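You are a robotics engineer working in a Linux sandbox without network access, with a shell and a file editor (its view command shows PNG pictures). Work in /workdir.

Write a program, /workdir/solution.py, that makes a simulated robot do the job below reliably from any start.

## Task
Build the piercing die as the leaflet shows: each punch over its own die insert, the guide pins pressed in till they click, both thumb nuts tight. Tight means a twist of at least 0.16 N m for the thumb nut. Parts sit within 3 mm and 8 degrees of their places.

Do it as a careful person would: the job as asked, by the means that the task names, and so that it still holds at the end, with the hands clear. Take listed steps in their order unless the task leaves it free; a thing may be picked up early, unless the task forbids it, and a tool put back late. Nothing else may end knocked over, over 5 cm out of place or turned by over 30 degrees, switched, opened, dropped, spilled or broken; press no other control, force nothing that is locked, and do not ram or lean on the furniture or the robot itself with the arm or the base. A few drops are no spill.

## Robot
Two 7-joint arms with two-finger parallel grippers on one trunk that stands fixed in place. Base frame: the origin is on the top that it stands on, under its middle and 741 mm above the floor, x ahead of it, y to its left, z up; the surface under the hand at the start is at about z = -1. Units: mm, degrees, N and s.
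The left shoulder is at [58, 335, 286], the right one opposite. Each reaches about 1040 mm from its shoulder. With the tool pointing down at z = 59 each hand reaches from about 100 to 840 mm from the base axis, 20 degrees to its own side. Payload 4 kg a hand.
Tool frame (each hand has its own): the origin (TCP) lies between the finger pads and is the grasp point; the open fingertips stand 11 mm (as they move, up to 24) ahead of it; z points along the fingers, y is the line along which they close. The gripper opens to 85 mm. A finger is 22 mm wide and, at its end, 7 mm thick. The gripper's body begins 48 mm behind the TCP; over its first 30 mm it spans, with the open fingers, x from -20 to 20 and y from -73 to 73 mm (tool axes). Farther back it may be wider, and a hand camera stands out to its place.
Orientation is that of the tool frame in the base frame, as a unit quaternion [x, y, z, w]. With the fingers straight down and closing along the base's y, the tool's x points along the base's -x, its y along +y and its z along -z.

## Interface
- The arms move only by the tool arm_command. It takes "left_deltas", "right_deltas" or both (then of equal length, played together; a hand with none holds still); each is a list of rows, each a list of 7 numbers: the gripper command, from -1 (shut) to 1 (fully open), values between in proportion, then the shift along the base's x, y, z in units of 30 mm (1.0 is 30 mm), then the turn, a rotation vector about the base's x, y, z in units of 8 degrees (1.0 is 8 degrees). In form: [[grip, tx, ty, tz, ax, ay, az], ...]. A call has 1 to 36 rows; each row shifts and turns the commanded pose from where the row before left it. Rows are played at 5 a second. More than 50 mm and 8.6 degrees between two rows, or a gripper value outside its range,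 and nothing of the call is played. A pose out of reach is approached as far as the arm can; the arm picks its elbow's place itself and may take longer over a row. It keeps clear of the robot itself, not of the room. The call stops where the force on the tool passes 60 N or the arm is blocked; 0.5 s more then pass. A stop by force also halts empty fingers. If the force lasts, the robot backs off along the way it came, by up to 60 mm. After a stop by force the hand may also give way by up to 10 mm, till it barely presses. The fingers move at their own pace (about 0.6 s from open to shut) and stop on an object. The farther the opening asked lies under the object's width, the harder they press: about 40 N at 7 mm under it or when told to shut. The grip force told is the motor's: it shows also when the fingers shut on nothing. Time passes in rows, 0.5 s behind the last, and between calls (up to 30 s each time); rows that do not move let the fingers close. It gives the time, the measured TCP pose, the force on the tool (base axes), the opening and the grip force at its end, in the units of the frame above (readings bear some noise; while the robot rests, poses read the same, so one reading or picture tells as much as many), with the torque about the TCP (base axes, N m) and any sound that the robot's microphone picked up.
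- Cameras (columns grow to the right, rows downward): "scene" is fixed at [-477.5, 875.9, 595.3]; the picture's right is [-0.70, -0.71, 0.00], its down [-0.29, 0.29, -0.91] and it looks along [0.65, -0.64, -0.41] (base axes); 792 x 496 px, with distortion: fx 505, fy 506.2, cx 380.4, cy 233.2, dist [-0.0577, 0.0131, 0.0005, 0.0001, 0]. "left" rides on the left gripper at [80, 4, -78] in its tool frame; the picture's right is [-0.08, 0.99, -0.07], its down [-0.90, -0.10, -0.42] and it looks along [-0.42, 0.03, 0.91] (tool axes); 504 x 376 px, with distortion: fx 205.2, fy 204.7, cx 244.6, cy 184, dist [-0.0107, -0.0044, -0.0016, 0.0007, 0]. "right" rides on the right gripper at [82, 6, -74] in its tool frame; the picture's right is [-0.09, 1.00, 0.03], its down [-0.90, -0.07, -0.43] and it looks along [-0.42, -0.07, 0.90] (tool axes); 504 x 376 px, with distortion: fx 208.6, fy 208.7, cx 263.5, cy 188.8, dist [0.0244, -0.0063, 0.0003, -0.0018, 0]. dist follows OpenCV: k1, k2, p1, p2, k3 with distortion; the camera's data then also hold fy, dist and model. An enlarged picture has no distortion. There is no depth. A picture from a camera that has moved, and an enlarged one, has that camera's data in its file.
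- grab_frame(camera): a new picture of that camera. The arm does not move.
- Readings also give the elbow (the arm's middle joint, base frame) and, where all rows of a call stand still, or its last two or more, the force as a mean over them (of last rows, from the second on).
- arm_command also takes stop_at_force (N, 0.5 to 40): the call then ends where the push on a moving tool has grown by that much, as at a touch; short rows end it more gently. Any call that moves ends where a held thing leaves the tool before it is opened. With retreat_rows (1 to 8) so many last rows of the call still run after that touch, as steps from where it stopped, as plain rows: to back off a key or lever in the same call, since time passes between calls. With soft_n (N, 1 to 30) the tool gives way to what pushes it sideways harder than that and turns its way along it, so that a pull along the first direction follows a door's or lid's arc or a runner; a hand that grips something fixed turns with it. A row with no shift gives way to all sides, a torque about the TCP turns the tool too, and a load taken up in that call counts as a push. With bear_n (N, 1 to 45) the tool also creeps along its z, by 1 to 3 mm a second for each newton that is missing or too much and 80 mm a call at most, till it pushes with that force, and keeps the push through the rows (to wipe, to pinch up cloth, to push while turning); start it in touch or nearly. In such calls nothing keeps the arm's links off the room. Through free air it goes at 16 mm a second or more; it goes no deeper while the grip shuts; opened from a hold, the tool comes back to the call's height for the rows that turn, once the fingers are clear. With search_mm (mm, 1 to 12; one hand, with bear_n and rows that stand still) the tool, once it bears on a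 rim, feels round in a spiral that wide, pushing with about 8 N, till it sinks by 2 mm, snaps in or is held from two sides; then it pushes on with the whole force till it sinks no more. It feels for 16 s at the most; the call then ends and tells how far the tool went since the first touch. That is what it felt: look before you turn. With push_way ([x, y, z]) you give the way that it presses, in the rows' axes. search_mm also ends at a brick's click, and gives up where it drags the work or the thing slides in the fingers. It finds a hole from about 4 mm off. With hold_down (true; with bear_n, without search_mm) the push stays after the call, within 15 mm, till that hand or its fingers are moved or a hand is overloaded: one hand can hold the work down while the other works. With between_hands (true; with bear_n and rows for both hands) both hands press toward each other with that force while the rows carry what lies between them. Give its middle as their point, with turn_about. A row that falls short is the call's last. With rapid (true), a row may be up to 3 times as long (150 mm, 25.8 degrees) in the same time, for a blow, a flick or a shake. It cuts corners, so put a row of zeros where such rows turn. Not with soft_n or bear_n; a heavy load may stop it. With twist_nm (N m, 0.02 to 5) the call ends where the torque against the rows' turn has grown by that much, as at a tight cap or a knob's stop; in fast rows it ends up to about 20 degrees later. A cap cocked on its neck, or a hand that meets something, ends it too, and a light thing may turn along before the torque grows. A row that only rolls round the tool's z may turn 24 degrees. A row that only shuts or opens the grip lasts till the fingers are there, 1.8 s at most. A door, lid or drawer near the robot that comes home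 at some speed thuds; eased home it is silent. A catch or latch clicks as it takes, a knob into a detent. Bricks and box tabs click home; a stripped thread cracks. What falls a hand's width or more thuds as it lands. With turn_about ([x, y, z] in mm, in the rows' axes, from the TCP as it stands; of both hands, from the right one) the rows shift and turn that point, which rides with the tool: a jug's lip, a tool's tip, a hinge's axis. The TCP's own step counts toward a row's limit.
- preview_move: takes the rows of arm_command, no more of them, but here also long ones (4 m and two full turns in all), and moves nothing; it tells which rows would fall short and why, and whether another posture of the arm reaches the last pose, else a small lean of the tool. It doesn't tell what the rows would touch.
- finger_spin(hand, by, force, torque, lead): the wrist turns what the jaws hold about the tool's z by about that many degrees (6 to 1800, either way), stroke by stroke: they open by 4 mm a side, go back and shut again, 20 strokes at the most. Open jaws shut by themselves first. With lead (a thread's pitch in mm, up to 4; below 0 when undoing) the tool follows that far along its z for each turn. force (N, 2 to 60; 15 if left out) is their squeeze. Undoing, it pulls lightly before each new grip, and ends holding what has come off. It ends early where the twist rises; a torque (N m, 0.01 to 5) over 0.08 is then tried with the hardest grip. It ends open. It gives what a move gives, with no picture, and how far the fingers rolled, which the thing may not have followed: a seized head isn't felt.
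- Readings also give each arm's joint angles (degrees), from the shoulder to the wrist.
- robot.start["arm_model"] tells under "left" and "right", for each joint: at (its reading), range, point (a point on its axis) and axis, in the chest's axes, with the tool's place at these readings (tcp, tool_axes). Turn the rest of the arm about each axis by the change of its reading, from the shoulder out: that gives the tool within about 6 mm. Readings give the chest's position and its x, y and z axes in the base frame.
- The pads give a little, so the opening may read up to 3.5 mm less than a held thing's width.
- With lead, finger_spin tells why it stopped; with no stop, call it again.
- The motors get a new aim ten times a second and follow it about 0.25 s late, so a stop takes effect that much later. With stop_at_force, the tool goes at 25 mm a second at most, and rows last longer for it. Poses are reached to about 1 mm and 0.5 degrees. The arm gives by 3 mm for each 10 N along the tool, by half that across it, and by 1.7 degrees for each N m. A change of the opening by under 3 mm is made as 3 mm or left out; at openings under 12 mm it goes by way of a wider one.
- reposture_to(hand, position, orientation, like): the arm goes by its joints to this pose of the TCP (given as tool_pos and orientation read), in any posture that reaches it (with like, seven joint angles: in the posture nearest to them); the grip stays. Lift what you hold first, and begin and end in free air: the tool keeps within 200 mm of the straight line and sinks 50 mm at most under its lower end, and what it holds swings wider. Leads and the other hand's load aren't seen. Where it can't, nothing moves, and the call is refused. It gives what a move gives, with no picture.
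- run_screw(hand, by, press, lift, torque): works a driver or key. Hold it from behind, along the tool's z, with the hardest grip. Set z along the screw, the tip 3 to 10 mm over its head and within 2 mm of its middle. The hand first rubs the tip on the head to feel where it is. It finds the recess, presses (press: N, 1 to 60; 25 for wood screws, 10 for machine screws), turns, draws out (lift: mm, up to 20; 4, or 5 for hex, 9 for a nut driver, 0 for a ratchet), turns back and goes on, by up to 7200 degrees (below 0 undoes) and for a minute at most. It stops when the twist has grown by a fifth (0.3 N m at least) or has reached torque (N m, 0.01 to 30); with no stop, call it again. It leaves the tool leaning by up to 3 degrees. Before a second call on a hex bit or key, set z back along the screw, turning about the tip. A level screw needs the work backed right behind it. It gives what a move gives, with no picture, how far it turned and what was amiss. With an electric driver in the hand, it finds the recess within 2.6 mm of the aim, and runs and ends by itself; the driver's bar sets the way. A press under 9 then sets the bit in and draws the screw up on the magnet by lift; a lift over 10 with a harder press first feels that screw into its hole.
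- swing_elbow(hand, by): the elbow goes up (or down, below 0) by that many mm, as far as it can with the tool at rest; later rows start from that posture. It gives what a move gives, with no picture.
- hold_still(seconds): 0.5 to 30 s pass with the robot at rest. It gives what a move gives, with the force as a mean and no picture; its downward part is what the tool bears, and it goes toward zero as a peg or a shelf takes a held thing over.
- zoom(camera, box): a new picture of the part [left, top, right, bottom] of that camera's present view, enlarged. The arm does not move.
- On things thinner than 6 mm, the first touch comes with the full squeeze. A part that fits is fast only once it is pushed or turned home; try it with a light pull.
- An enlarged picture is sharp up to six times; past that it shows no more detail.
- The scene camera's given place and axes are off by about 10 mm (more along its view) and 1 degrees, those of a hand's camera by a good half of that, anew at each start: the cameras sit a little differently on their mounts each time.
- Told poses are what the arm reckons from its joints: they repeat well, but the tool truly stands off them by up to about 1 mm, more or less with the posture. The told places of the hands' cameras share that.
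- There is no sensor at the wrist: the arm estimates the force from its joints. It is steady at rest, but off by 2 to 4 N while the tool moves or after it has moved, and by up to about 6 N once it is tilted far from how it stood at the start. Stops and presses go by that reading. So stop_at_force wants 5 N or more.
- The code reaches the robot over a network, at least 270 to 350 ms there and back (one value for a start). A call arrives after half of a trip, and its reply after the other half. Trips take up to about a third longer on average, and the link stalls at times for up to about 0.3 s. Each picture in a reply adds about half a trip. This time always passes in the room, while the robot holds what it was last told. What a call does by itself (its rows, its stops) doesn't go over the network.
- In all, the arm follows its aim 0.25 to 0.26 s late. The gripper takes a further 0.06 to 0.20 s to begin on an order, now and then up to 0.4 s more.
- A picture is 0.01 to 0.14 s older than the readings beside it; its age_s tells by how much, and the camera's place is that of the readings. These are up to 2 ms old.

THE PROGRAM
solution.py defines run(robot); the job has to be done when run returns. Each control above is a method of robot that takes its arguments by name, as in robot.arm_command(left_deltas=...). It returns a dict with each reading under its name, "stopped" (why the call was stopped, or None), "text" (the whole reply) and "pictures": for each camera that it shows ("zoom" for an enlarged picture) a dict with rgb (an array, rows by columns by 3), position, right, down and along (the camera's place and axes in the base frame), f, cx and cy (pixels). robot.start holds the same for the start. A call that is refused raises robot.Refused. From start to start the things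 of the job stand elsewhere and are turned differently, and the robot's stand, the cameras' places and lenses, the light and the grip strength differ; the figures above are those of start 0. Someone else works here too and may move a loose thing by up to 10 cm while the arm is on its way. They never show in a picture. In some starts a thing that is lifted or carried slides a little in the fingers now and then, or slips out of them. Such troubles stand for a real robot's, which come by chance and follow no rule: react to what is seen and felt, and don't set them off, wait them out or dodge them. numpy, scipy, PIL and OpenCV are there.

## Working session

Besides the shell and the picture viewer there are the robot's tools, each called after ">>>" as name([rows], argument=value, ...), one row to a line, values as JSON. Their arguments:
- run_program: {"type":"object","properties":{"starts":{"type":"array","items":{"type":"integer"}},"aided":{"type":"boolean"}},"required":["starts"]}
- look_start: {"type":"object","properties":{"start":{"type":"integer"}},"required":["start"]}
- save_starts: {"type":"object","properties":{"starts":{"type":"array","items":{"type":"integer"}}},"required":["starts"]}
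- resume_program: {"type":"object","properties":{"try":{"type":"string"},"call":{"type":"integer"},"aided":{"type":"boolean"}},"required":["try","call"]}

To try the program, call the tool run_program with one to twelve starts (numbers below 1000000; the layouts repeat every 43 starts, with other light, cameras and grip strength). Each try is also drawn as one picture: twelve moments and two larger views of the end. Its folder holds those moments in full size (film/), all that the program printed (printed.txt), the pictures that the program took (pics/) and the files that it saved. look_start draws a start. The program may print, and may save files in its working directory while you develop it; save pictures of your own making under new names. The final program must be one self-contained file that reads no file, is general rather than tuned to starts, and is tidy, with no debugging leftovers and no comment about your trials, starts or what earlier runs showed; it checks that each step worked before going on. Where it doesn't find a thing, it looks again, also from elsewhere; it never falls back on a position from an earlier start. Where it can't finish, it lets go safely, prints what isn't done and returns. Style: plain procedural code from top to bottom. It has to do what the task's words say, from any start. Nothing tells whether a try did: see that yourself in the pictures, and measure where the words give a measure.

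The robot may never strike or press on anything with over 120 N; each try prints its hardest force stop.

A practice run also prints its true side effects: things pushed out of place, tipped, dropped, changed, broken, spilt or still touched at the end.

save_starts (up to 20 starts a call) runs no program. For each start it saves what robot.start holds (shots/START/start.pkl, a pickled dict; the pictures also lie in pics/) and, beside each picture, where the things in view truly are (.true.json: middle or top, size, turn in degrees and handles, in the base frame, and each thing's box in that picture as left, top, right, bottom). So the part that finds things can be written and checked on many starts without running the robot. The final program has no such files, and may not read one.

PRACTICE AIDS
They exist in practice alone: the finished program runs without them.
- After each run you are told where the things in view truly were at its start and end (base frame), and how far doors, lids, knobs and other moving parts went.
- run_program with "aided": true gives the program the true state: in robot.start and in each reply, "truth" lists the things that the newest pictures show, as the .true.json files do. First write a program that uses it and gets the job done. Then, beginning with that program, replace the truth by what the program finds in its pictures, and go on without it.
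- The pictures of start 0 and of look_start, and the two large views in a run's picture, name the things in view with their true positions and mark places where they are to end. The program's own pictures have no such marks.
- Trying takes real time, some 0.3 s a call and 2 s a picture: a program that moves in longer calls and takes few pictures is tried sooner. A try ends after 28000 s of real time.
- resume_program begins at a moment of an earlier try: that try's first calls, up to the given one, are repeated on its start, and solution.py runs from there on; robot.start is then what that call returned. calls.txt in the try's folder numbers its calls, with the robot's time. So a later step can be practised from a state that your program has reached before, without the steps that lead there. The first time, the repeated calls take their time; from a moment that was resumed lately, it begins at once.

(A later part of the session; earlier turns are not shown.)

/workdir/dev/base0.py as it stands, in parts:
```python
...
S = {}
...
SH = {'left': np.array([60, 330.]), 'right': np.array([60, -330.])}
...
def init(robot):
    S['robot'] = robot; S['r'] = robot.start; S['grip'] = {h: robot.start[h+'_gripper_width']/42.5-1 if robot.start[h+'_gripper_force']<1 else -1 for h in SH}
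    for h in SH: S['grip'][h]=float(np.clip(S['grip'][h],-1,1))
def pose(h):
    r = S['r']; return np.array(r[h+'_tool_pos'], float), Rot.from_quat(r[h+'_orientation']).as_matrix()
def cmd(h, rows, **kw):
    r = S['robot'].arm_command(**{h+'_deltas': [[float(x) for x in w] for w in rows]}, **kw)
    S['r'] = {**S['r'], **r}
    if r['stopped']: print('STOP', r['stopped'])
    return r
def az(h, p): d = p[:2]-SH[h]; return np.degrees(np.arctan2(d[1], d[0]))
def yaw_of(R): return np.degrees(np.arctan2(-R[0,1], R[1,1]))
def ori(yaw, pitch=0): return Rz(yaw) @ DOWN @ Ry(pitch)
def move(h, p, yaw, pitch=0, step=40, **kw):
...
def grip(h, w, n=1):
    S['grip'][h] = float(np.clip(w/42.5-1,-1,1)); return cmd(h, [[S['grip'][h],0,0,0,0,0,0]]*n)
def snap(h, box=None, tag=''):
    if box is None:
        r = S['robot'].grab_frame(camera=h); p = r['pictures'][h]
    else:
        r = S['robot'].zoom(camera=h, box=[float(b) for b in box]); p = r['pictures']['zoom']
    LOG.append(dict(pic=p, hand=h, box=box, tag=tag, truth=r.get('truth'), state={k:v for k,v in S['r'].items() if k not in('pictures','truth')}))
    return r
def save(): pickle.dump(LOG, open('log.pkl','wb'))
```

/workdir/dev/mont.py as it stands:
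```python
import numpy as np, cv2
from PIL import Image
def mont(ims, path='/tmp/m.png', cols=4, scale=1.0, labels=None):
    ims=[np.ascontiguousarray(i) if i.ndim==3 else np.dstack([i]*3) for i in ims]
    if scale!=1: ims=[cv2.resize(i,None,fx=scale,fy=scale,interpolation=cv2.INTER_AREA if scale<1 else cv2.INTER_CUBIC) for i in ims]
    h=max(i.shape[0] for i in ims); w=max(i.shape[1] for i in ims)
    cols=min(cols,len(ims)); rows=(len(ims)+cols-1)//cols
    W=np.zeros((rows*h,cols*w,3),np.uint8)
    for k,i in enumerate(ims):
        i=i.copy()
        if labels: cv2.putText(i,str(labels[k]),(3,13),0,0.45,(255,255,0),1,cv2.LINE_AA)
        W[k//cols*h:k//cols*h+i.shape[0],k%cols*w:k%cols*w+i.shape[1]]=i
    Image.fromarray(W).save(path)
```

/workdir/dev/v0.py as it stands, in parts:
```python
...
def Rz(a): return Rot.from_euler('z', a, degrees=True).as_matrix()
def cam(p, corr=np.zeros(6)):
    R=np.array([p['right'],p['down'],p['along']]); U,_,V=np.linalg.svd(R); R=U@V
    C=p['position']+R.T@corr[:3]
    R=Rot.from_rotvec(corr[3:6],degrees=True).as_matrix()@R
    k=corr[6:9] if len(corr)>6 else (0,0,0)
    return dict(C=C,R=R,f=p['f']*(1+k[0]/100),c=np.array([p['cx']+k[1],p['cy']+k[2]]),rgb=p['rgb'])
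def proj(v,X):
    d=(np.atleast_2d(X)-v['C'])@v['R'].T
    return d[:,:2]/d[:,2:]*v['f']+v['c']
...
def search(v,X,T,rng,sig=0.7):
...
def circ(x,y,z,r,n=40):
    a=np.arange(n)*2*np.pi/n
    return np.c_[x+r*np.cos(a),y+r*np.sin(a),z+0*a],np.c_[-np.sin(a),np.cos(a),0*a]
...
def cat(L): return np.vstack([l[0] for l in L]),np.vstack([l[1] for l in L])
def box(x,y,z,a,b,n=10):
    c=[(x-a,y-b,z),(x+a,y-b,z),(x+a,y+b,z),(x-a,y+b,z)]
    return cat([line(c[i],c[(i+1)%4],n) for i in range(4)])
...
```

View /tmp/m.png

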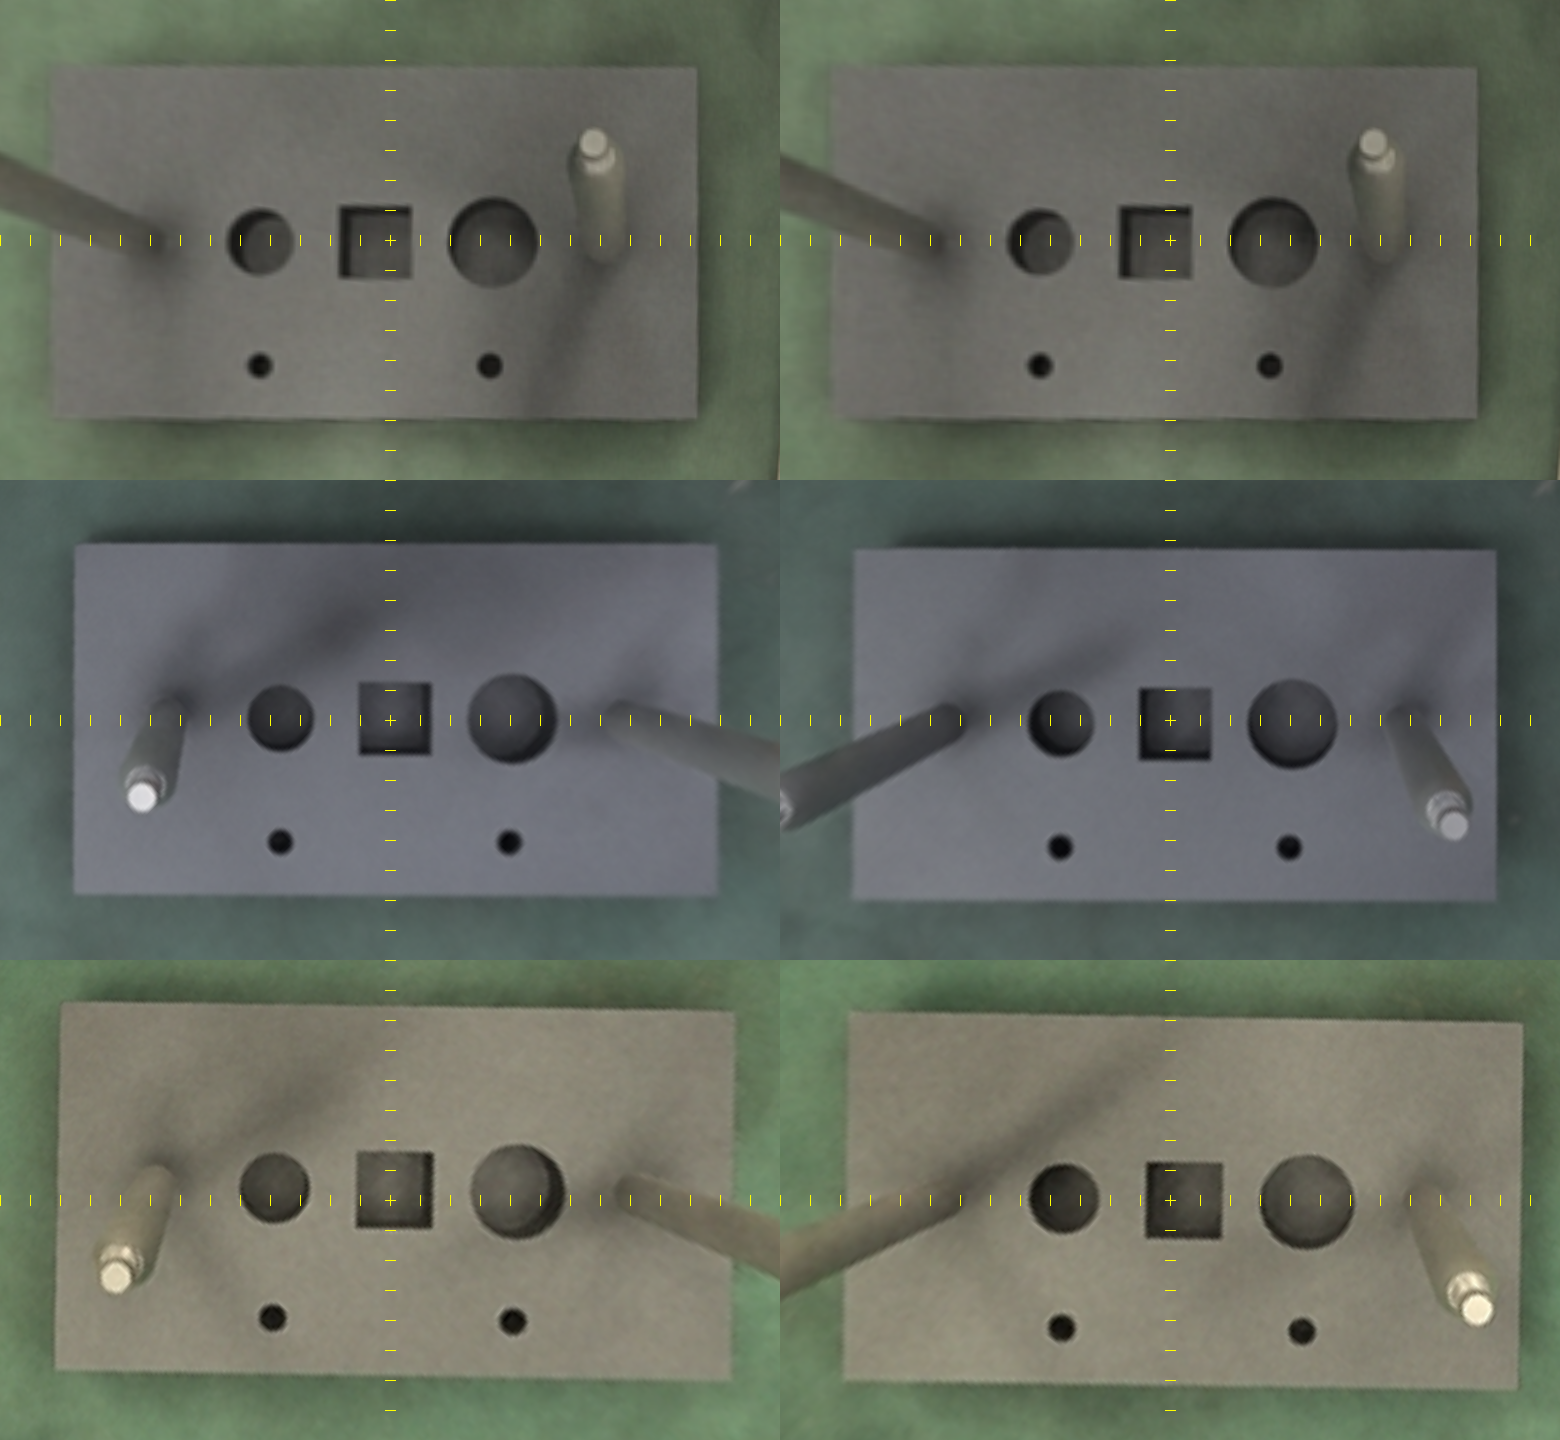

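```bash
cd /workdir/dev; cat > cal1.py <<'EOF'
from v0 import *
np.set_printoptions(precision=2,suppress=True,linewidth=150)
d0=np.array([-39.3,11.5,0,12.5,40,15.5,-39.3,39.3,-42,4.5,0,0,0])
def shoe(d):
    return cat([box(0,0,0,110,60,25),circ(d[0],d[10],0,d[1]),box(d[2],d[11],0,d[3],d[3]),circ(d[4],d[12],0,d[5]),circ(d[6],d[8],0,d[9],24),circ(d[7],d[8],0,d[9],24)])
def T(q,X,o,R): return X@(Rot.from_rotvec(q[3:6],degrees=True).as_matrix()@R).T+o+q[:3]
ALL={}
for s in (9,16,43):
    L=pickle.load(open(f'../runs/004_start{s}/log.pkl','rb'))
    sh=[t for t in L[0]['truth'] if t['name']=='die shoe'][0]; o=np.array(sh['centre'])+[0,0,-55+22]; R=Rz(sh['yaw'])
    for h in ('left','right'):
        obs=[]
        for k in range(7):
            es=[[e for e in L if e['tag']==f'{h}{k}{c}'][0] for c in 'wm']
            vs=[cam(e['pic']) for e in es]; q=np.zeros(6); X,Tn=shoe(d0)
            for it,rng in enumerate([10,8,6,4,3,3,2]):
                M=[search(v,T(q,X,o,R),Tn@R.T,rng) for v in vs[:1 if it<4 else 2]]
                def res(q): return np.concatenate([((proj(v,T(q,X,o,R))-m[0])*m[1]).sum(1)[m[2]] for v,m in zip(vs,M)]+[q[3:]*(10 if it<3 else .1)])
                q=least_squares(res,q,loss='cauchy',f_scale=rng/6).x
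            for e,m in zip(es,M): obs.append((e,m,k))
            def res(z): return np.concatenate([((proj(v,T(z[:6],shoe(z[6:])[0],o,R))-m[0])*m[1]).sum(1)[m[2]] for v,m in zip(vs,M)])
            z=least_squares(res,np.r_[q,d0],loss='cauchy',f_scale=.3)
            if k<3: print(s,h,k,z.x,np.median(abs(z.fun)).round(2))
        ALL[s,h]=(obs,o,R)
pickle.dump(ALL,open('/tmp/cal1.pkl','wb'))
EOF
python3 cal1.py
```

```text
9 left 0 [  0.8    3.26   6.61  -0.2   -0.44   0.15 -38.95  11.48   0.18  12.54  40.41  15.46 -38.95  39.36 -41.95   4.42   0.11   0.11   0.12] 0.14
9 left 1 [  0.49   2.95   6.82  -0.2   -0.43   0.14 -38.93  11.47   0.2   12.55  40.41  15.45 -38.93  39.38 -41.96   4.41   0.11   0.11   0.12] 0.14
9 left 2 [  0.35   3.75   7.41  -0.12  -0.47   0.14 -38.97  11.52   0.18  12.6   40.3   15.47 -39.03  39.26 -42.02   4.42   0.12   0.14   0.11] 0.13
9 right 0 [ -7.09   0.55  -4.02   0.27   0.33   0.05 -39.56  11.44  -0.41  12.55  39.67  15.45 -39.85  38.58 -41.97   4.38   0.17   0.14   0.13] 0.12
9 right 1 [ -7.06   0.59  -3.83   0.21   0.28   0.02 -39.61  11.43  -0.46  12.55  39.63  15.46 -39.87  38.56 -41.97   4.39   0.18   0.13   0.15] 0.11
9 right 2 [ -7.04   0.53  -3.91   0.25   0.29   0.03 -39.58  11.44  -0.43  12.55  39.64  15.44 -39.87  38.57 -41.98   4.39   0.18   0.15   0.15] 0.13
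16 left 0 [  4.26   3.78  -3.18  -0.18   0.1    0.05 -38.85  11.41   0.13  12.49  40.1   15.39 -38.87  39.29 -41.96   4.24   0.18   0.21   0.22] 0.13
16 left 1 [  2.81  -3.97  -3.29   0.14   0.68   0.13 -38.87  11.36   0.22  12.47  40.24  15.39 -38.99  39.18 -42.03   4.28   0.02   0.01   0.02] 0.13
16 left 2 [ -3.33   5.37  -3.52   0.19  -0.     0.04 -38.99  11.38   0.04  12.47  40.06  15.38 -38.97  39.16 -41.92   4.32   0.04   0.02   0.01] 0.13
16 right 0 [ -3.16  -1.52  -3.55  -0.01   0.25  -0.08 -38.91  11.45   0.09  12.52  40.1   15.42 -38.93  39.25 -42.     4.34   0.13   0.15   0.16] 0.11
16 right 1 [ -2.26   2.48  -3.94   0.28   0.41  -0.01 -38.88  11.44   0.24  12.52  40.28  15.44 -38.94  39.23 -42.03   4.36   0.04   0.02   0.03] 0.14
16 right 2 [  0.8   -2.47  -4.03  -0.17   0.03  -0.09 -39.1   11.42  -0.05  12.52  40.01  15.43 -39.1   39.08 -41.94   4.4    0.08   0.05   0.03] 0.15
43 left 0 [ -3.47   2.24  -2.83  -0.14   0.24  -0.32 -38.93  11.4    0.08  12.49  40.08  15.42 -38.99  39.2  -41.97   4.3    0.14   0.19   0.17] 0.11
43 left 1 [  1.88   1.58  -3.42   0.14   0.7   -0.27 -38.84  11.38   0.28  12.49  40.35  15.42 -38.84  39.32 -42.03   4.31   0.     0.     0.01] 0.13
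43 left 2 [ -3.99  -3.08  -3.21  -0.08  -0.03  -0.33 -39.17  11.4   -0.09  12.5   39.99  15.42 -39.14  39.14 -41.85   4.36   0.16   0.14   0.15] 0.12
43 right 0 [  2.9   -3.47   7.98   0.13   0.33  -0.86 -38.85  11.47   0.17  12.54  40.19  15.47 -38.89  39.26 -41.97   4.41   0.12   0.15   0.17] 0.11
43 right 1 [ -3.43  -4.25   7.64   0.19   0.14  -0.82 -38.91  11.48   0.21  12.53  40.3   15.47 -38.92  39.26 -42.03   4.43   0.04   0.02   0.04] 0.15
43 right 2 [  2.04   2.72   7.63  -0.35   0.23  -0.86 -39.13  11.47  -0.04  12.56  40.06  15.5  -39.1   39.15 -41.96   4.47   0.09   0.09   0.09] 0.14
```

```bash
cd /workdir/dev; cat > cal2.py <<'EOF'
from v0 import *
np.set_printoptions(precision=2,suppress=True,linewidth=150)
d0=np.array([-39.1,11.45,0,12.52,40.05,15.45,-39.1,39.1,-42,4.4,0,0,0])
def shoe(d):
    return cat([box(0,0,0,110,60,25),circ(d[0],d[10],0,d[1]),box(d[2],d[11],0,d[3],d[3]),circ(d[4],d[12],0,d[5]),circ(d[6],d[8],0,d[9],24),circ(d[7],d[8],0,d[9],24)])
def T(q,X,o,R): return X@(Rot.from_rotvec(q[3:6],degrees=True).as_matrix()@R).T+o+q[:3]
ALL=pickle.load(open('/tmp/cal1.pkl','rb')); X=shoe(d0)[0]; OUT={}
for (s,h),(obs,o,R) in ALL.items():
  for nk in (6,9):
    def res(z,obs=obs): return np.concatenate([((proj(cam(e['pic'],z[6:]),T(z[:6],X,o,R))-m[0])*m[1]).sum(1)[m[2]]*250/e['pic']['f'] for e,m,k in obs]+[z[6:]*0.02])
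    z=least_squares(res,np.zeros(6+nk),loss='soft_l1',f_scale=.5)
    print(s,h,z.x[:6],z.x[6:],np.median(abs(z.fun)).round(3))
    if nk==6:
      OUT[s,h]=(z.x,o,R)
      for k in range(7):
        ob=[x for x in obs if x[2]==k]
        q=least_squares(lambda q:res(np.r_[q,z.x[6:]],ob),z.x[:6],loss='cauchy',f_scale=.2)
        print('     ',k,q.x-z.x[:6],np.median(abs(q.fun)).round(3), ob[0][0]['state'][h+'_tool_pos'], ob[0][0]['state'][h+'_joint angles'])
pickle.dump(OUT,open('/tmp/cal2.pkl','wb'))
L=pickle.load(open(f'../runs/004_start9/log.pkl','rb'))
print(L[0]['state']['text']); print(list(L[-1]['state'].items())[20:])
EOF
python3 cal2.py; head -30 ../runs/004_start9/calls.txt | tr '\n' ';'
```

```text
9 left [-0.28  0.39 -2.72 -0.2   0.23  0.42] [ 1.2  -0.65 10.81  0.06  0.52  0.52] 0.189
      0 [ 0.19 -0.57 -0.56 -0.03  0.16 -0.06] 0.139 [386.6, 206.2, 251.7] [157.0, -73.4, 52.5, 108.4, 59.1, 117.3, 175.5]
      1 [-0.08 -0.8  -0.36 -0.11  0.16 -0.04] 0.148 [386.0, 205.2, 250.9] [157.2, -73.3, 52.6, 108.7, 59.2, 117.2, 175.4]
      2 [ 0.06  0.02  0.1  -0.19  0.11 -0.01] 0.137 [376.7, 58.2, 181.0] [174.0, -69.0, 75.5, 104.7, 66.0, 97.7, 167.0]
      3 [-0.1   0.08  0.23 -0.15 -0.04  0.02] 0.132 [379.0, 57.1, 186.0] [175.4, -71.8, 72.1, 103.5, 67.5, 102.3, 175.4]
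      4 [ 0.08 -0.05  0.1  -0.15 -0.02  0.02] 0.136 [377.7, 57.0, 185.9] [175.4, -71.7, 72.1, 103.7, 67.4, 102.2, 175.2]
      5 [ 0.08 -0.05  0.08 -0.18 -0.04  0.03] 0.143 [377.7, 58.6, 185.0] [175.4, -72.8, 70.7, 104.5, 68.3, 103.2, 175.4]
      6 [-0.03  0.05  0.12 -0.15 -0.07  0.02] 0.155 [377.0, 59.2, 185.8] [175.3, -72.7, 70.6, 104.5, 68.1, 103.3, 175.3]
9 left [-0.33  0.42 -3.5  -0.14  0.2   0.41] [ 0.95 -0.91 12.96 -0.06  0.54  0.5  -0.53 -0.32 -0.72] 0.09
9 right [ 1.11 -1.18  0.91 -0.09 -0.96 -0.28] [ 2.22 -0.4  -6.82 -1.01  0.24 -0.12] 0.179
      0 [-0.07 -0.01  0.17 -0.14 -0.1  -0.05] 0.117 [378.9, 0.8, 195.9] [51.6, 24.3, 10.2, 97.5, -8.1, 55.5, -40.4]
      1 [-0.07  0.01  0.33 -0.19 -0.17 -0.08] 0.117 [379.0, 0.8, 195.8] [51.6, 24.3, 10.3, 97.5, -8.1, 55.5, -40.4]
      2 [-0.05 -0.01  0.27 -0.17 -0.18 -0.07] 0.121 [378.9, 0.8, 195.6] [51.6, 24.4, 10.3, 97.5, -8.0, 55.6, -40.4]
      3 [-0.1  -0.2   0.21 -0.15 -0.12 -0.04] 0.116 [378.9, 0.8, 195.4] [51.6, 24.4, 10.3, 97.5, -8.0, 55.6, -40.4]
      4 [-0.05 -0.16  0.4   0.59 -0.01 -0.01] 0.137 [362.2, 20.3, 188.5] [28.8, 21.9, -27.8, 108.4, 19.3, 38.9, -35.1]
      5 [ 0.02 -0.06  0.36 -0.03  0.16  0.07] 0.118 [412.0, 45.1, 166.9] [15.0, 50.0, -58.9, 80.5, 38.8, 73.7, -56.3]
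      6 [-0.16 -0.09  0.35  0.01 -0.44  0.02] 0.113 [373.0, 42.0, 228.5] [17.8, 38.3, -61.0, 88.2, 41.2, 73.2, -80.5]
9 right [ 1.15 -1.22  0.99 -0.04 -0.91 -0.24] [ 2.3  -0.03 -7.94 -1.2   0.28 -0.11  0.43 -0.27 -0.73] 0.09
16 left [-0.43  0.63 -0.01  0.14  0.24 -0.17] [ 3.22  5.89 -1.46 -0.04  0.06 -0.2 ] 0.218
      0 [-0.09 -0.06  0.27  0.05 -0.15  0.  ] 0.127 [322.6, 67.1, 180.0] [31.7, 18.7, -16.8, 110.8, 6.8, 51.5, -51.8]
      1 [0.07 0.06 0.09 0.12 0.32 0.05] 0.129 [321.3, 67.2, 181.7] [16.4, 21.6, -37.5, 110.6, 16.4, 52.9, 27.8]
      2 [ 0.02 -0.12 -0.02  0.21 -0.26  0.01] 0.122 [321.4, 66.9, 181.3] [48.1, 17.2, 3.8, 111.6, -1.2, 51.1, -133.4]
      3 [-0.31 -0.1  -0.15  0.14 -0.08 -0.02] 0.143 [350.0, 38.3, 251.4] [28.0, 18.5, -22.6, 96.5, 7.6, 66.1, -8.0]
      4 [-0.08 -0.25 -0.43  0.23 -0.48 -0.01] 0.135 [279.8, 24.4, 191.8] [65.1, 22.3, -5.0, 105.5, 22.5, 62.8, -126.9]
      5 [ 1.24 -0.2   1.5  -0.26 -0.37 -0.01] 0.209 [432.1, 66.7, 140.3] [9.9, 47.4, -35.6, 79.3, 13.3, 76.5, -44.5]
      6 [-0.22  0.17 -0.66  0.02 -0.91  0.01] 0.114 [261.9, 67.3, 290.6] [25.4, -0.2, -43.3, 113.5, 21.1, 60.7, -78.3]
16 left [-0.43  0.62  0.04  0.09  0.27 -0.23] [ 3.24  5.76 -0.66 -0.11  0.12 -0.24 -0.33 -0.3  -0.62] 0.152
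16 right [-0.78 -0.06 -0.05  0.31  0.18  0.35] [-2.03  1.27 -4.5  -0.34 -0.11  0.41] 0.208
      0 [-0.09 -0.05  0.45  0.11 -0.23 -0.02] 0.114 [322.3, 67.6, 180.7] [60.0, 29.6, 5.3, 91.4, -2.8, 59.5, -54.1]
      1 [-0.08  0.1   0.04 -0.17  0.06  0.03] 0.124 [322.4, 67.8, 180.9] [74.2, 30.8, 27.3, 92.2, -15.5, 60.7, -132.5]
      2 [ 0.03 -0.05  0.05 -0.14 -0.11  0.03] 0.143 [322.2, 67.4, 181.1] [45.0, 30.9, -17.8, 90.9, 10.6, 59.9, 24.4]
      3 [-0.25  0.28 -0.07  0.19 -0.19 -0.02] 0.141 [350.5, 38.9, 251.1] [62.0, 24.7, 15.6, 85.9, -6.8, 70.4, -90.5]
      4 [-0.04 -0.19 -0.51  0.17 -0.48 -0.01] 0.138 [279.4, 24.3, 191.4] [59.7, 11.8, -3.1, 121.6, 14.0, 28.0, -29.3]
      5 [ 1.08 -0.12  1.15 -0.03 -0.28 -0.09] 0.156 [432.4, 66.3, 141.3] [39.5, 51.6, -0.1, 59.9, -12.6, 84.5, -36.3]
      6 [-0.18 -0.21 -0.22  0.37 -1.03  0.04] 0.124 [261.8, 67.5, 290.3] [81.6, 15.5, 7.0, 95.0, 19.3, 65.3, -82.6]
16 right [-0.78 -0.07 -0.06  0.26  0.18  0.3 ] [-2.05  1.11 -3.75 -0.43 -0.04  0.39 -0.28 -0.45 -0.74] 0.091
43 left [-1.09 -0.88 -1.37  0.11  0.33 -0.53] [ 4.46 -1.04 -2.9  -0.04  0.37 -0.08] 0.196
      0 [-0.11  0.04  0.23  0.37  0.01 -0.04] 0.106 [285.9, 268.5, 189.3] [20.7, -0.4, 5.6, 131.8, 0.3, 48.6, -15.3]
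      1 [-0.17  0.05 -0.4   0.15 -0.13 -0.02] 0.131 [287.9, 268.9, 189.0] [20.3, -0.1, 5.5, 131.5, 0.1, 48.6, 75.1]
      2 [ 0.12  0.06  0.02  0.01  0.1  -0.07] 0.108 [287.3, 268.4, 189.1] [17.7, -0.5, 2.6, 131.9, 0.3, 48.0, -105.6]
      3 [ 0.05  0.31 -0.36  0.48 -0.26 -0.07] 0.142 [316.3, 240.3, 259.5] [21.0, -1.7, 1.8, 117.6, 0.3, 63.9, 25.9]
      4 [-0.07 -0.26 -0.45  0.28  0.11  0.04] 0.128 [244.2, 225.9, 198.4] [-10.7, -3.3, -64.1, 134.8, 21.7, 51.4, -112.4]
      5 [ 0.81 -0.21  1.02 -0.12 -0.24 -0.11] 0.147 [397.4, 269.1, 148.7] [-20.5, 38.4, -43.9, 100.1, 19.4, 71.5, -31.0]
      6 [-0.11 -0.45 -0.11  0.61 -0.44  0.1 ] 0.097 [226.5, 269.0, 299.3] [-29.6, -41.2, -20.4, 131.1, -18.5, 68.9, 15.6]
43 left [-1.09 -0.88 -1.41  0.08  0.32 -0.56] [ 4.42 -1.13 -2.89 -0.11  0.43 -0.09  0.02 -0.45 -0.5 ] 0.148
43 right [-0.78 -0.87 -0.39  0.14  0.13 -0.05] [-4.29  2.    8.93 -0.34 -0.47  0.69] 0.211
      0 [-0.06 -0.07  0.33  0.17 -0.11 -0.03] 0.137 [287.8, 268.4, 188.9] [69.6, 51.6, 1.6, 47.2, -1.3, 81.2, -68.3]
      1 [-0.05  0.13 -0.1  -0.13  0.09 -0.01] 0.154 [286.4, 268.9, 189.0] [76.1, 52.1, 19.5, 47.7, -15.6, 82.4, -151.9]
      2 [ 0.02  0.01  0.08 -0.07 -0.03  0.07] 0.185 [286.5, 268.2, 189.0] [63.4, 52.5, -16.4, 47.2, 13.2, 81.5, 14.4]
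      3 [-0.32  0.06 -0.18  0.34 -0.18 -0.08] 0.19 [315.5, 241.6, 259.4] [69.1, 47.6, 9.9, 42.6, -7.4, 90.1, -107.1]
      4 [ 0.03 -0.1  -0.34  0.11 -0.24  0.05] 0.18 [243.2, 225.5, 199.3] [73.9, 31.4, -4.8, 88.4, 18.5, 44.3, -44.2]
      5 [ 0.37 -0.1   0.66 -0.09 -0.18 -0.02] 0.129 [373.6, 262.0, 156.8] [57.1, 74.8, -6.1, 4.1, -4.9, 109.5, -53.5]
      6 [-0.24 -0.21 -0.43  0.74 -0.65  0.06] 0.124 [227.2, 269.0, 299.0] [86.5, 42.8, 6.9, 47.8, 14.7, 86.4, -81.9]
43 right [-0.78 -0.88 -0.39  0.12  0.14 -0.11] [-4.26  1.89  9.68 -0.44 -0.39  0.67 -0.31 -0.38 -0.67] 0.077
t: 11.5
left_tool_pos: [386.6, 206.2, 251.7]
left_orientation: [0.733, 0.68, -0.002, 0.002]
left_ft_force: [-0.7, 0.0, 0.2]
left_mean force: [-0.73, -0.02, 0.25]
left_ft_torque: [-0.13, -0.05, 0.04]
left_gripper_width: 85.3
left_gripper_force: 0.0
left_joint angles: [157.0, -73.4, 52.5, 108.4, 59.1, 117.3, 175.5]
left_elbow: [433.0, 480.1, 411.0]
right_tool_pos: [348.8, -499.3, 329.1]
right_orientation: [0.985, -0.172, -0.001, -0.001]
right_ft_force: [2.0, 0.2, -1.7]
right_mean force: [2.02, 0.35, -1.74]
right_ft_torque: [-0.18, 0.36, -0.13]
right_gripper_width: 85.3
right_gripper_force: 0.1
right_joint angles: [6.8, 3.6, 40.5, 99.5, -2.4, 77.9, 14.3]
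right_elbow: [90.9, -333.0, 706.1]
left joints allow a turn about the tool's z of: [0.0, -360.0]
chest position: [-0.2, 0.1, 285.7]
chest axes: [[1.0, 0.0, 0.0], [0.0, 1.0, 0.0], [0.0, 0.0, 1.0]]
[('chest axes', [[1.0, 0.0, 0.0], [0.0, 1.0, 0.0], [0.0, 0.0, 1.0]]), ('arm_model', {'left': {'at': [108.5, -36.86, 74.36, 99.14, 35.41, 91.73, 143.47], 'range': [[-175.0, 175.0], [-126.0, 126.0], [-175.0, 175.0], [2.0, 145.0], [-175.0, 175.0], [-117.0, 117.0], [-175.0, 175.0]], 'point': [[60.0, 330.0, -128.3], [65.1, 328.3, 0.0], [111.2, 445.9, 168.4], [148.1, 561.5, 340.4], [312.4, 433.6, 350.8], [397.4, 370.5, 354.3], [397.8, 370.4, 186.8]], 'axis': [[0.0, 0.0, -1.0], [0.9483, -0.3174, 0.0], [0.1904, 0.5689, 0.8001], [0.5002, 0.6451, -0.5776], [0.8037, -0.5941, 0.0326], [0.5944, 0.8042, 0.0019], [0.003, 0.0001, -1.0]], 'slides': [False, False, False, False, False, False, False], 'tcp': [398.3, 370.4, 44.8], 'tool_axes': [[-1.0, -0.001, -0.003], [-0.001, 1.0, 0.0001], [0.003, 0.0001, -1.0]]}, 'right': {'at': [45.73, 21.64, -0.17, 85.5, 0.06, 72.89, 134.1], 'range': [[-175.0, 175.0], [-126.0, 126.0], [-175.0, 175.0], [2.0, 145.0], [-175.0, 175.0], [-117.0, 117.0], [-175.0, 175.0]], 'point': [[60.0, -330.0, -128.3], [63.8, -333.8, 0.0], [122.6, -282.7, 195.6], [172.1, -222.7, 391.2], [306.2, -75.2, 329.7], [376.5, -2.4, 298.5], [376.3, -2.3, 131.1]], 'axis': [[0.0, 0.0, 1.0], [-0.716, 0.6981, 0.0], [-0.2574, -0.264, -0.9295], [-0.7179, 0.6961, 0.0011], [-0.665, -0.6863, 0.2947], [-0.7181, 0.6959, 0.0001], [0.0005, 0.0003, 1.0]], 'slides': [False, False, False, False, False, False, False], 'tcp': [376.2, -2.4, -11.0], 'tool_axes': [[-1.0, 0.0, 0.0005], [0.0, 1.0, -0.0003], [-0.0005, -0.0003, -1.0]]}}), ("right joints allow a turn about the tool's z of", [120.0, 0.0]), ('left hand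 out of reach, approached as far as the arm can', 'row 2 (row 2: joint 1, 6, 7 at its end (1 is at the shoulder); short by 34.0 mm and 5.0 degrees)'), ("left joints allow a turn about the tool's z of", [0.0, -360.0]), ('left_mean force', [-19.48, 4.41, -9.55]), ('right_mean force', [19.56, -7.65, 9.12]), ('right hand out of reach, approached as far as the arm can', 'row 3 (row 3: the arm would meet the other arm; short by 7.0 mm and 1.0 degrees)'), ('stops so far', '2, the hardest at 66 N'), ('stopped in row 7 (left hand)', 'the arm was blocked (hand on the other arm); the commanded pose is now the measured one'), ('stopped in row 6 (left hand)', 'the force on the tool passed its limit at 66 N (the readings are from after the stop) (hand on the other arm); the commanded pose is now the measured one')]
1 6.3 s arm_command;2 10.0 s arm_command;3 11.5 s arm_command;4 11.8 s zoom;5 12.4 s grab_frame;6 12.9 s zoom;7 13.5 s zoom;8 14.1 s zoom;9 15.4 s arm_command;10 16.9 s arm_command;11 17.3 s zoom;12 17.8 s grab_frame;13 18.4 s zoom;14 18.9 s zoom;15 19.5 s zoom;16 21.5 s arm_command;17 23.0 s arm_command;18 23.4 s zoom;19 23.9 s grab_frame;20 24.4 s zoom;21 25.0 s zoom;22 25.6 s zoom;23 27.0 s arm_command;24 28.5 s arm_command;25 28.9 s zoom;26 29.4 s grab_frame;27 30.0 s zoom;28 30.6 s zoom;29 31.1 s zoom;30 32.3 s arm_command;
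```

```bash
cd /workdir; cat dev/base0.py > dev/base1.py; cat >> dev/base1.py <<'EOF'
def fk(h,q):
    m=S['robot'].start['arm_model'][h]; R=np.eye(3); t=np.array(S['robot'].start['chest position'],float); P=[];A=[]
    for i in range(7):
        p=np.array(m['point'][i]); a=np.array(m['axis'][i]); P.append(R@p+t); A.append(R@a)
        Q=Rot.from_rotvec(a*(q[i]-m['at'][i]),degrees=True).as_matrix()
        t=t+R@(p-Q@p); R=R@Q
    return R@np.array(m['tcp'])+t, R@np.array(m['tool_axes']).T, np.array(P), np.array(A)
def ik(h,p,R):
    sg=1 if h=='left' else -1; a=az(h,np.array(p)); u=(yaw_of(R)-a)%360
    q=np.array([-sg*a,20,0,90,0,70,sg*(180-u)],float)
    for i in range(30):
        x,Q,P,A=fk(h,q); e=np.r_[(p-x)/300,Rot.from_matrix(R@Q.T).as_rotvec()]
        J=np.vstack([np.cross(A,x-P).T/300,A.T]); J[:,2]=0
        q+=np.clip(np.degrees(J.T@np.linalg.solve(J@J.T+1e-3*np.eye(6),e)),-15,15)
    return q
def repost(h,p,yaw,pitch=0):
    R=ori(yaw,pitch); q=ik(h,np.array(p,float),R); t=S['r']['t']
    r=S['robot'].reposture_to(hand=h,position=[float(x) for x in p],orientation=Rot.from_matrix(R).as_quat().tolist(),like=q.tolist())
    S['r']={**S['r'],**r}; print('repost',h,np.round(q),r[h+'_joint angles'],r['stopped'],round(r['t']-t,1))
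def proj(p, X):
    d=np.atleast_2d(X)-p['position']; z=d@p['along']
    return np.c_[d@p['right']/z*p['f']+p['cx'], d@p['down']/z*p['f']+p['cy']]
def settle(h): cmd(h,[[S['grip'][h],0,0,0,0,0,0]]*2)
def zoom_at(h,p,X,rad,tag):
    u=proj(p,X)[0]; r=max(rad*p['f']/((X-p['position'])@p['along']),31.5)
    try: return snap(h,[u[0]-r,u[1]-r,u[0]+r,u[1]+r],tag)
    except S['robot'].Refused as e: print(e)
EOF
cat dev/base1.py > solution.py; cat >> solution.py <<'EOF'
def run(robot):
    init(robot)
    tr={t['name']:t for t in robot.start['truth']}
    sh=tr['die shoe']; c=np.array(sh['centre']); c[2]-=55; Rs=Rz(sh['yaw'])
    PARK={'left':([300,600,380],180+48),'right':([300,-600,380],180-48)}
    for h in SH:
        p,R=pose(h); p[2]=380; move(h,p,yaw_of(R))
    for h in SH: repost(h,*PARK[h])
    for h,sg in (('left',1),('right',-1)):
        k=0
        for x,y in [(260,580),(440,580),(440,350),(260,350),(260,120),(440,120)]:
            move(h,[x,y*sg,320],180); settle(h)
            for i in range(3):
                for j in range(2):
                    snap(h,[20+i*152,10+j*115,20+i*152+160,10+j*115+120],f'{h} survey {k}')
            snap(h,[150,225,354,376],f'{h} survey {k}')
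            snap(h,[20,0,484,346],f'{h} wide {k}')
            k+=1
        a=az(h,c)
        move(h,c+[0,0,300],a+180)
        for k,(yaw,z) in enumerate([(a+100,170),(a+180,260),(a+260,170)]):
            move(h,c+[0,0,z],yaw); settle(h)
            snap(h,[20,0,484,346],f'{h} cal {k}'); full=snap(h,None,f'{h} raw {k}')['pictures'][h]
            zoom_at(h,full,c+[0,0,24],70,f'{h} cal {k}')
        for w in (85,50,24,8):
            grip(h,w,2); full=snap(h,None,f'{h} raw')['pictures'][h]; p,R=pose(h)
            for y in ((w/2+3,-w/2-3) if w>30 else (0,)): zoom_at(h,full,p+R@[11,y,0],22,f'{h} grip {w}')
        zoom_at('scene',robot.start['pictures']['scene'],pose(h)[0]+[0,0,80],130,'scene')
        grip(h,85)
        move(h,c+[0,0,350],a+180); move(h,*PARK[h])
        print(S['r'][h+'_joint angles'], [(k,v) for k,v in S['r'].items() if 'reach' in k])
    save()
EOF
```

```text
(no output)
```

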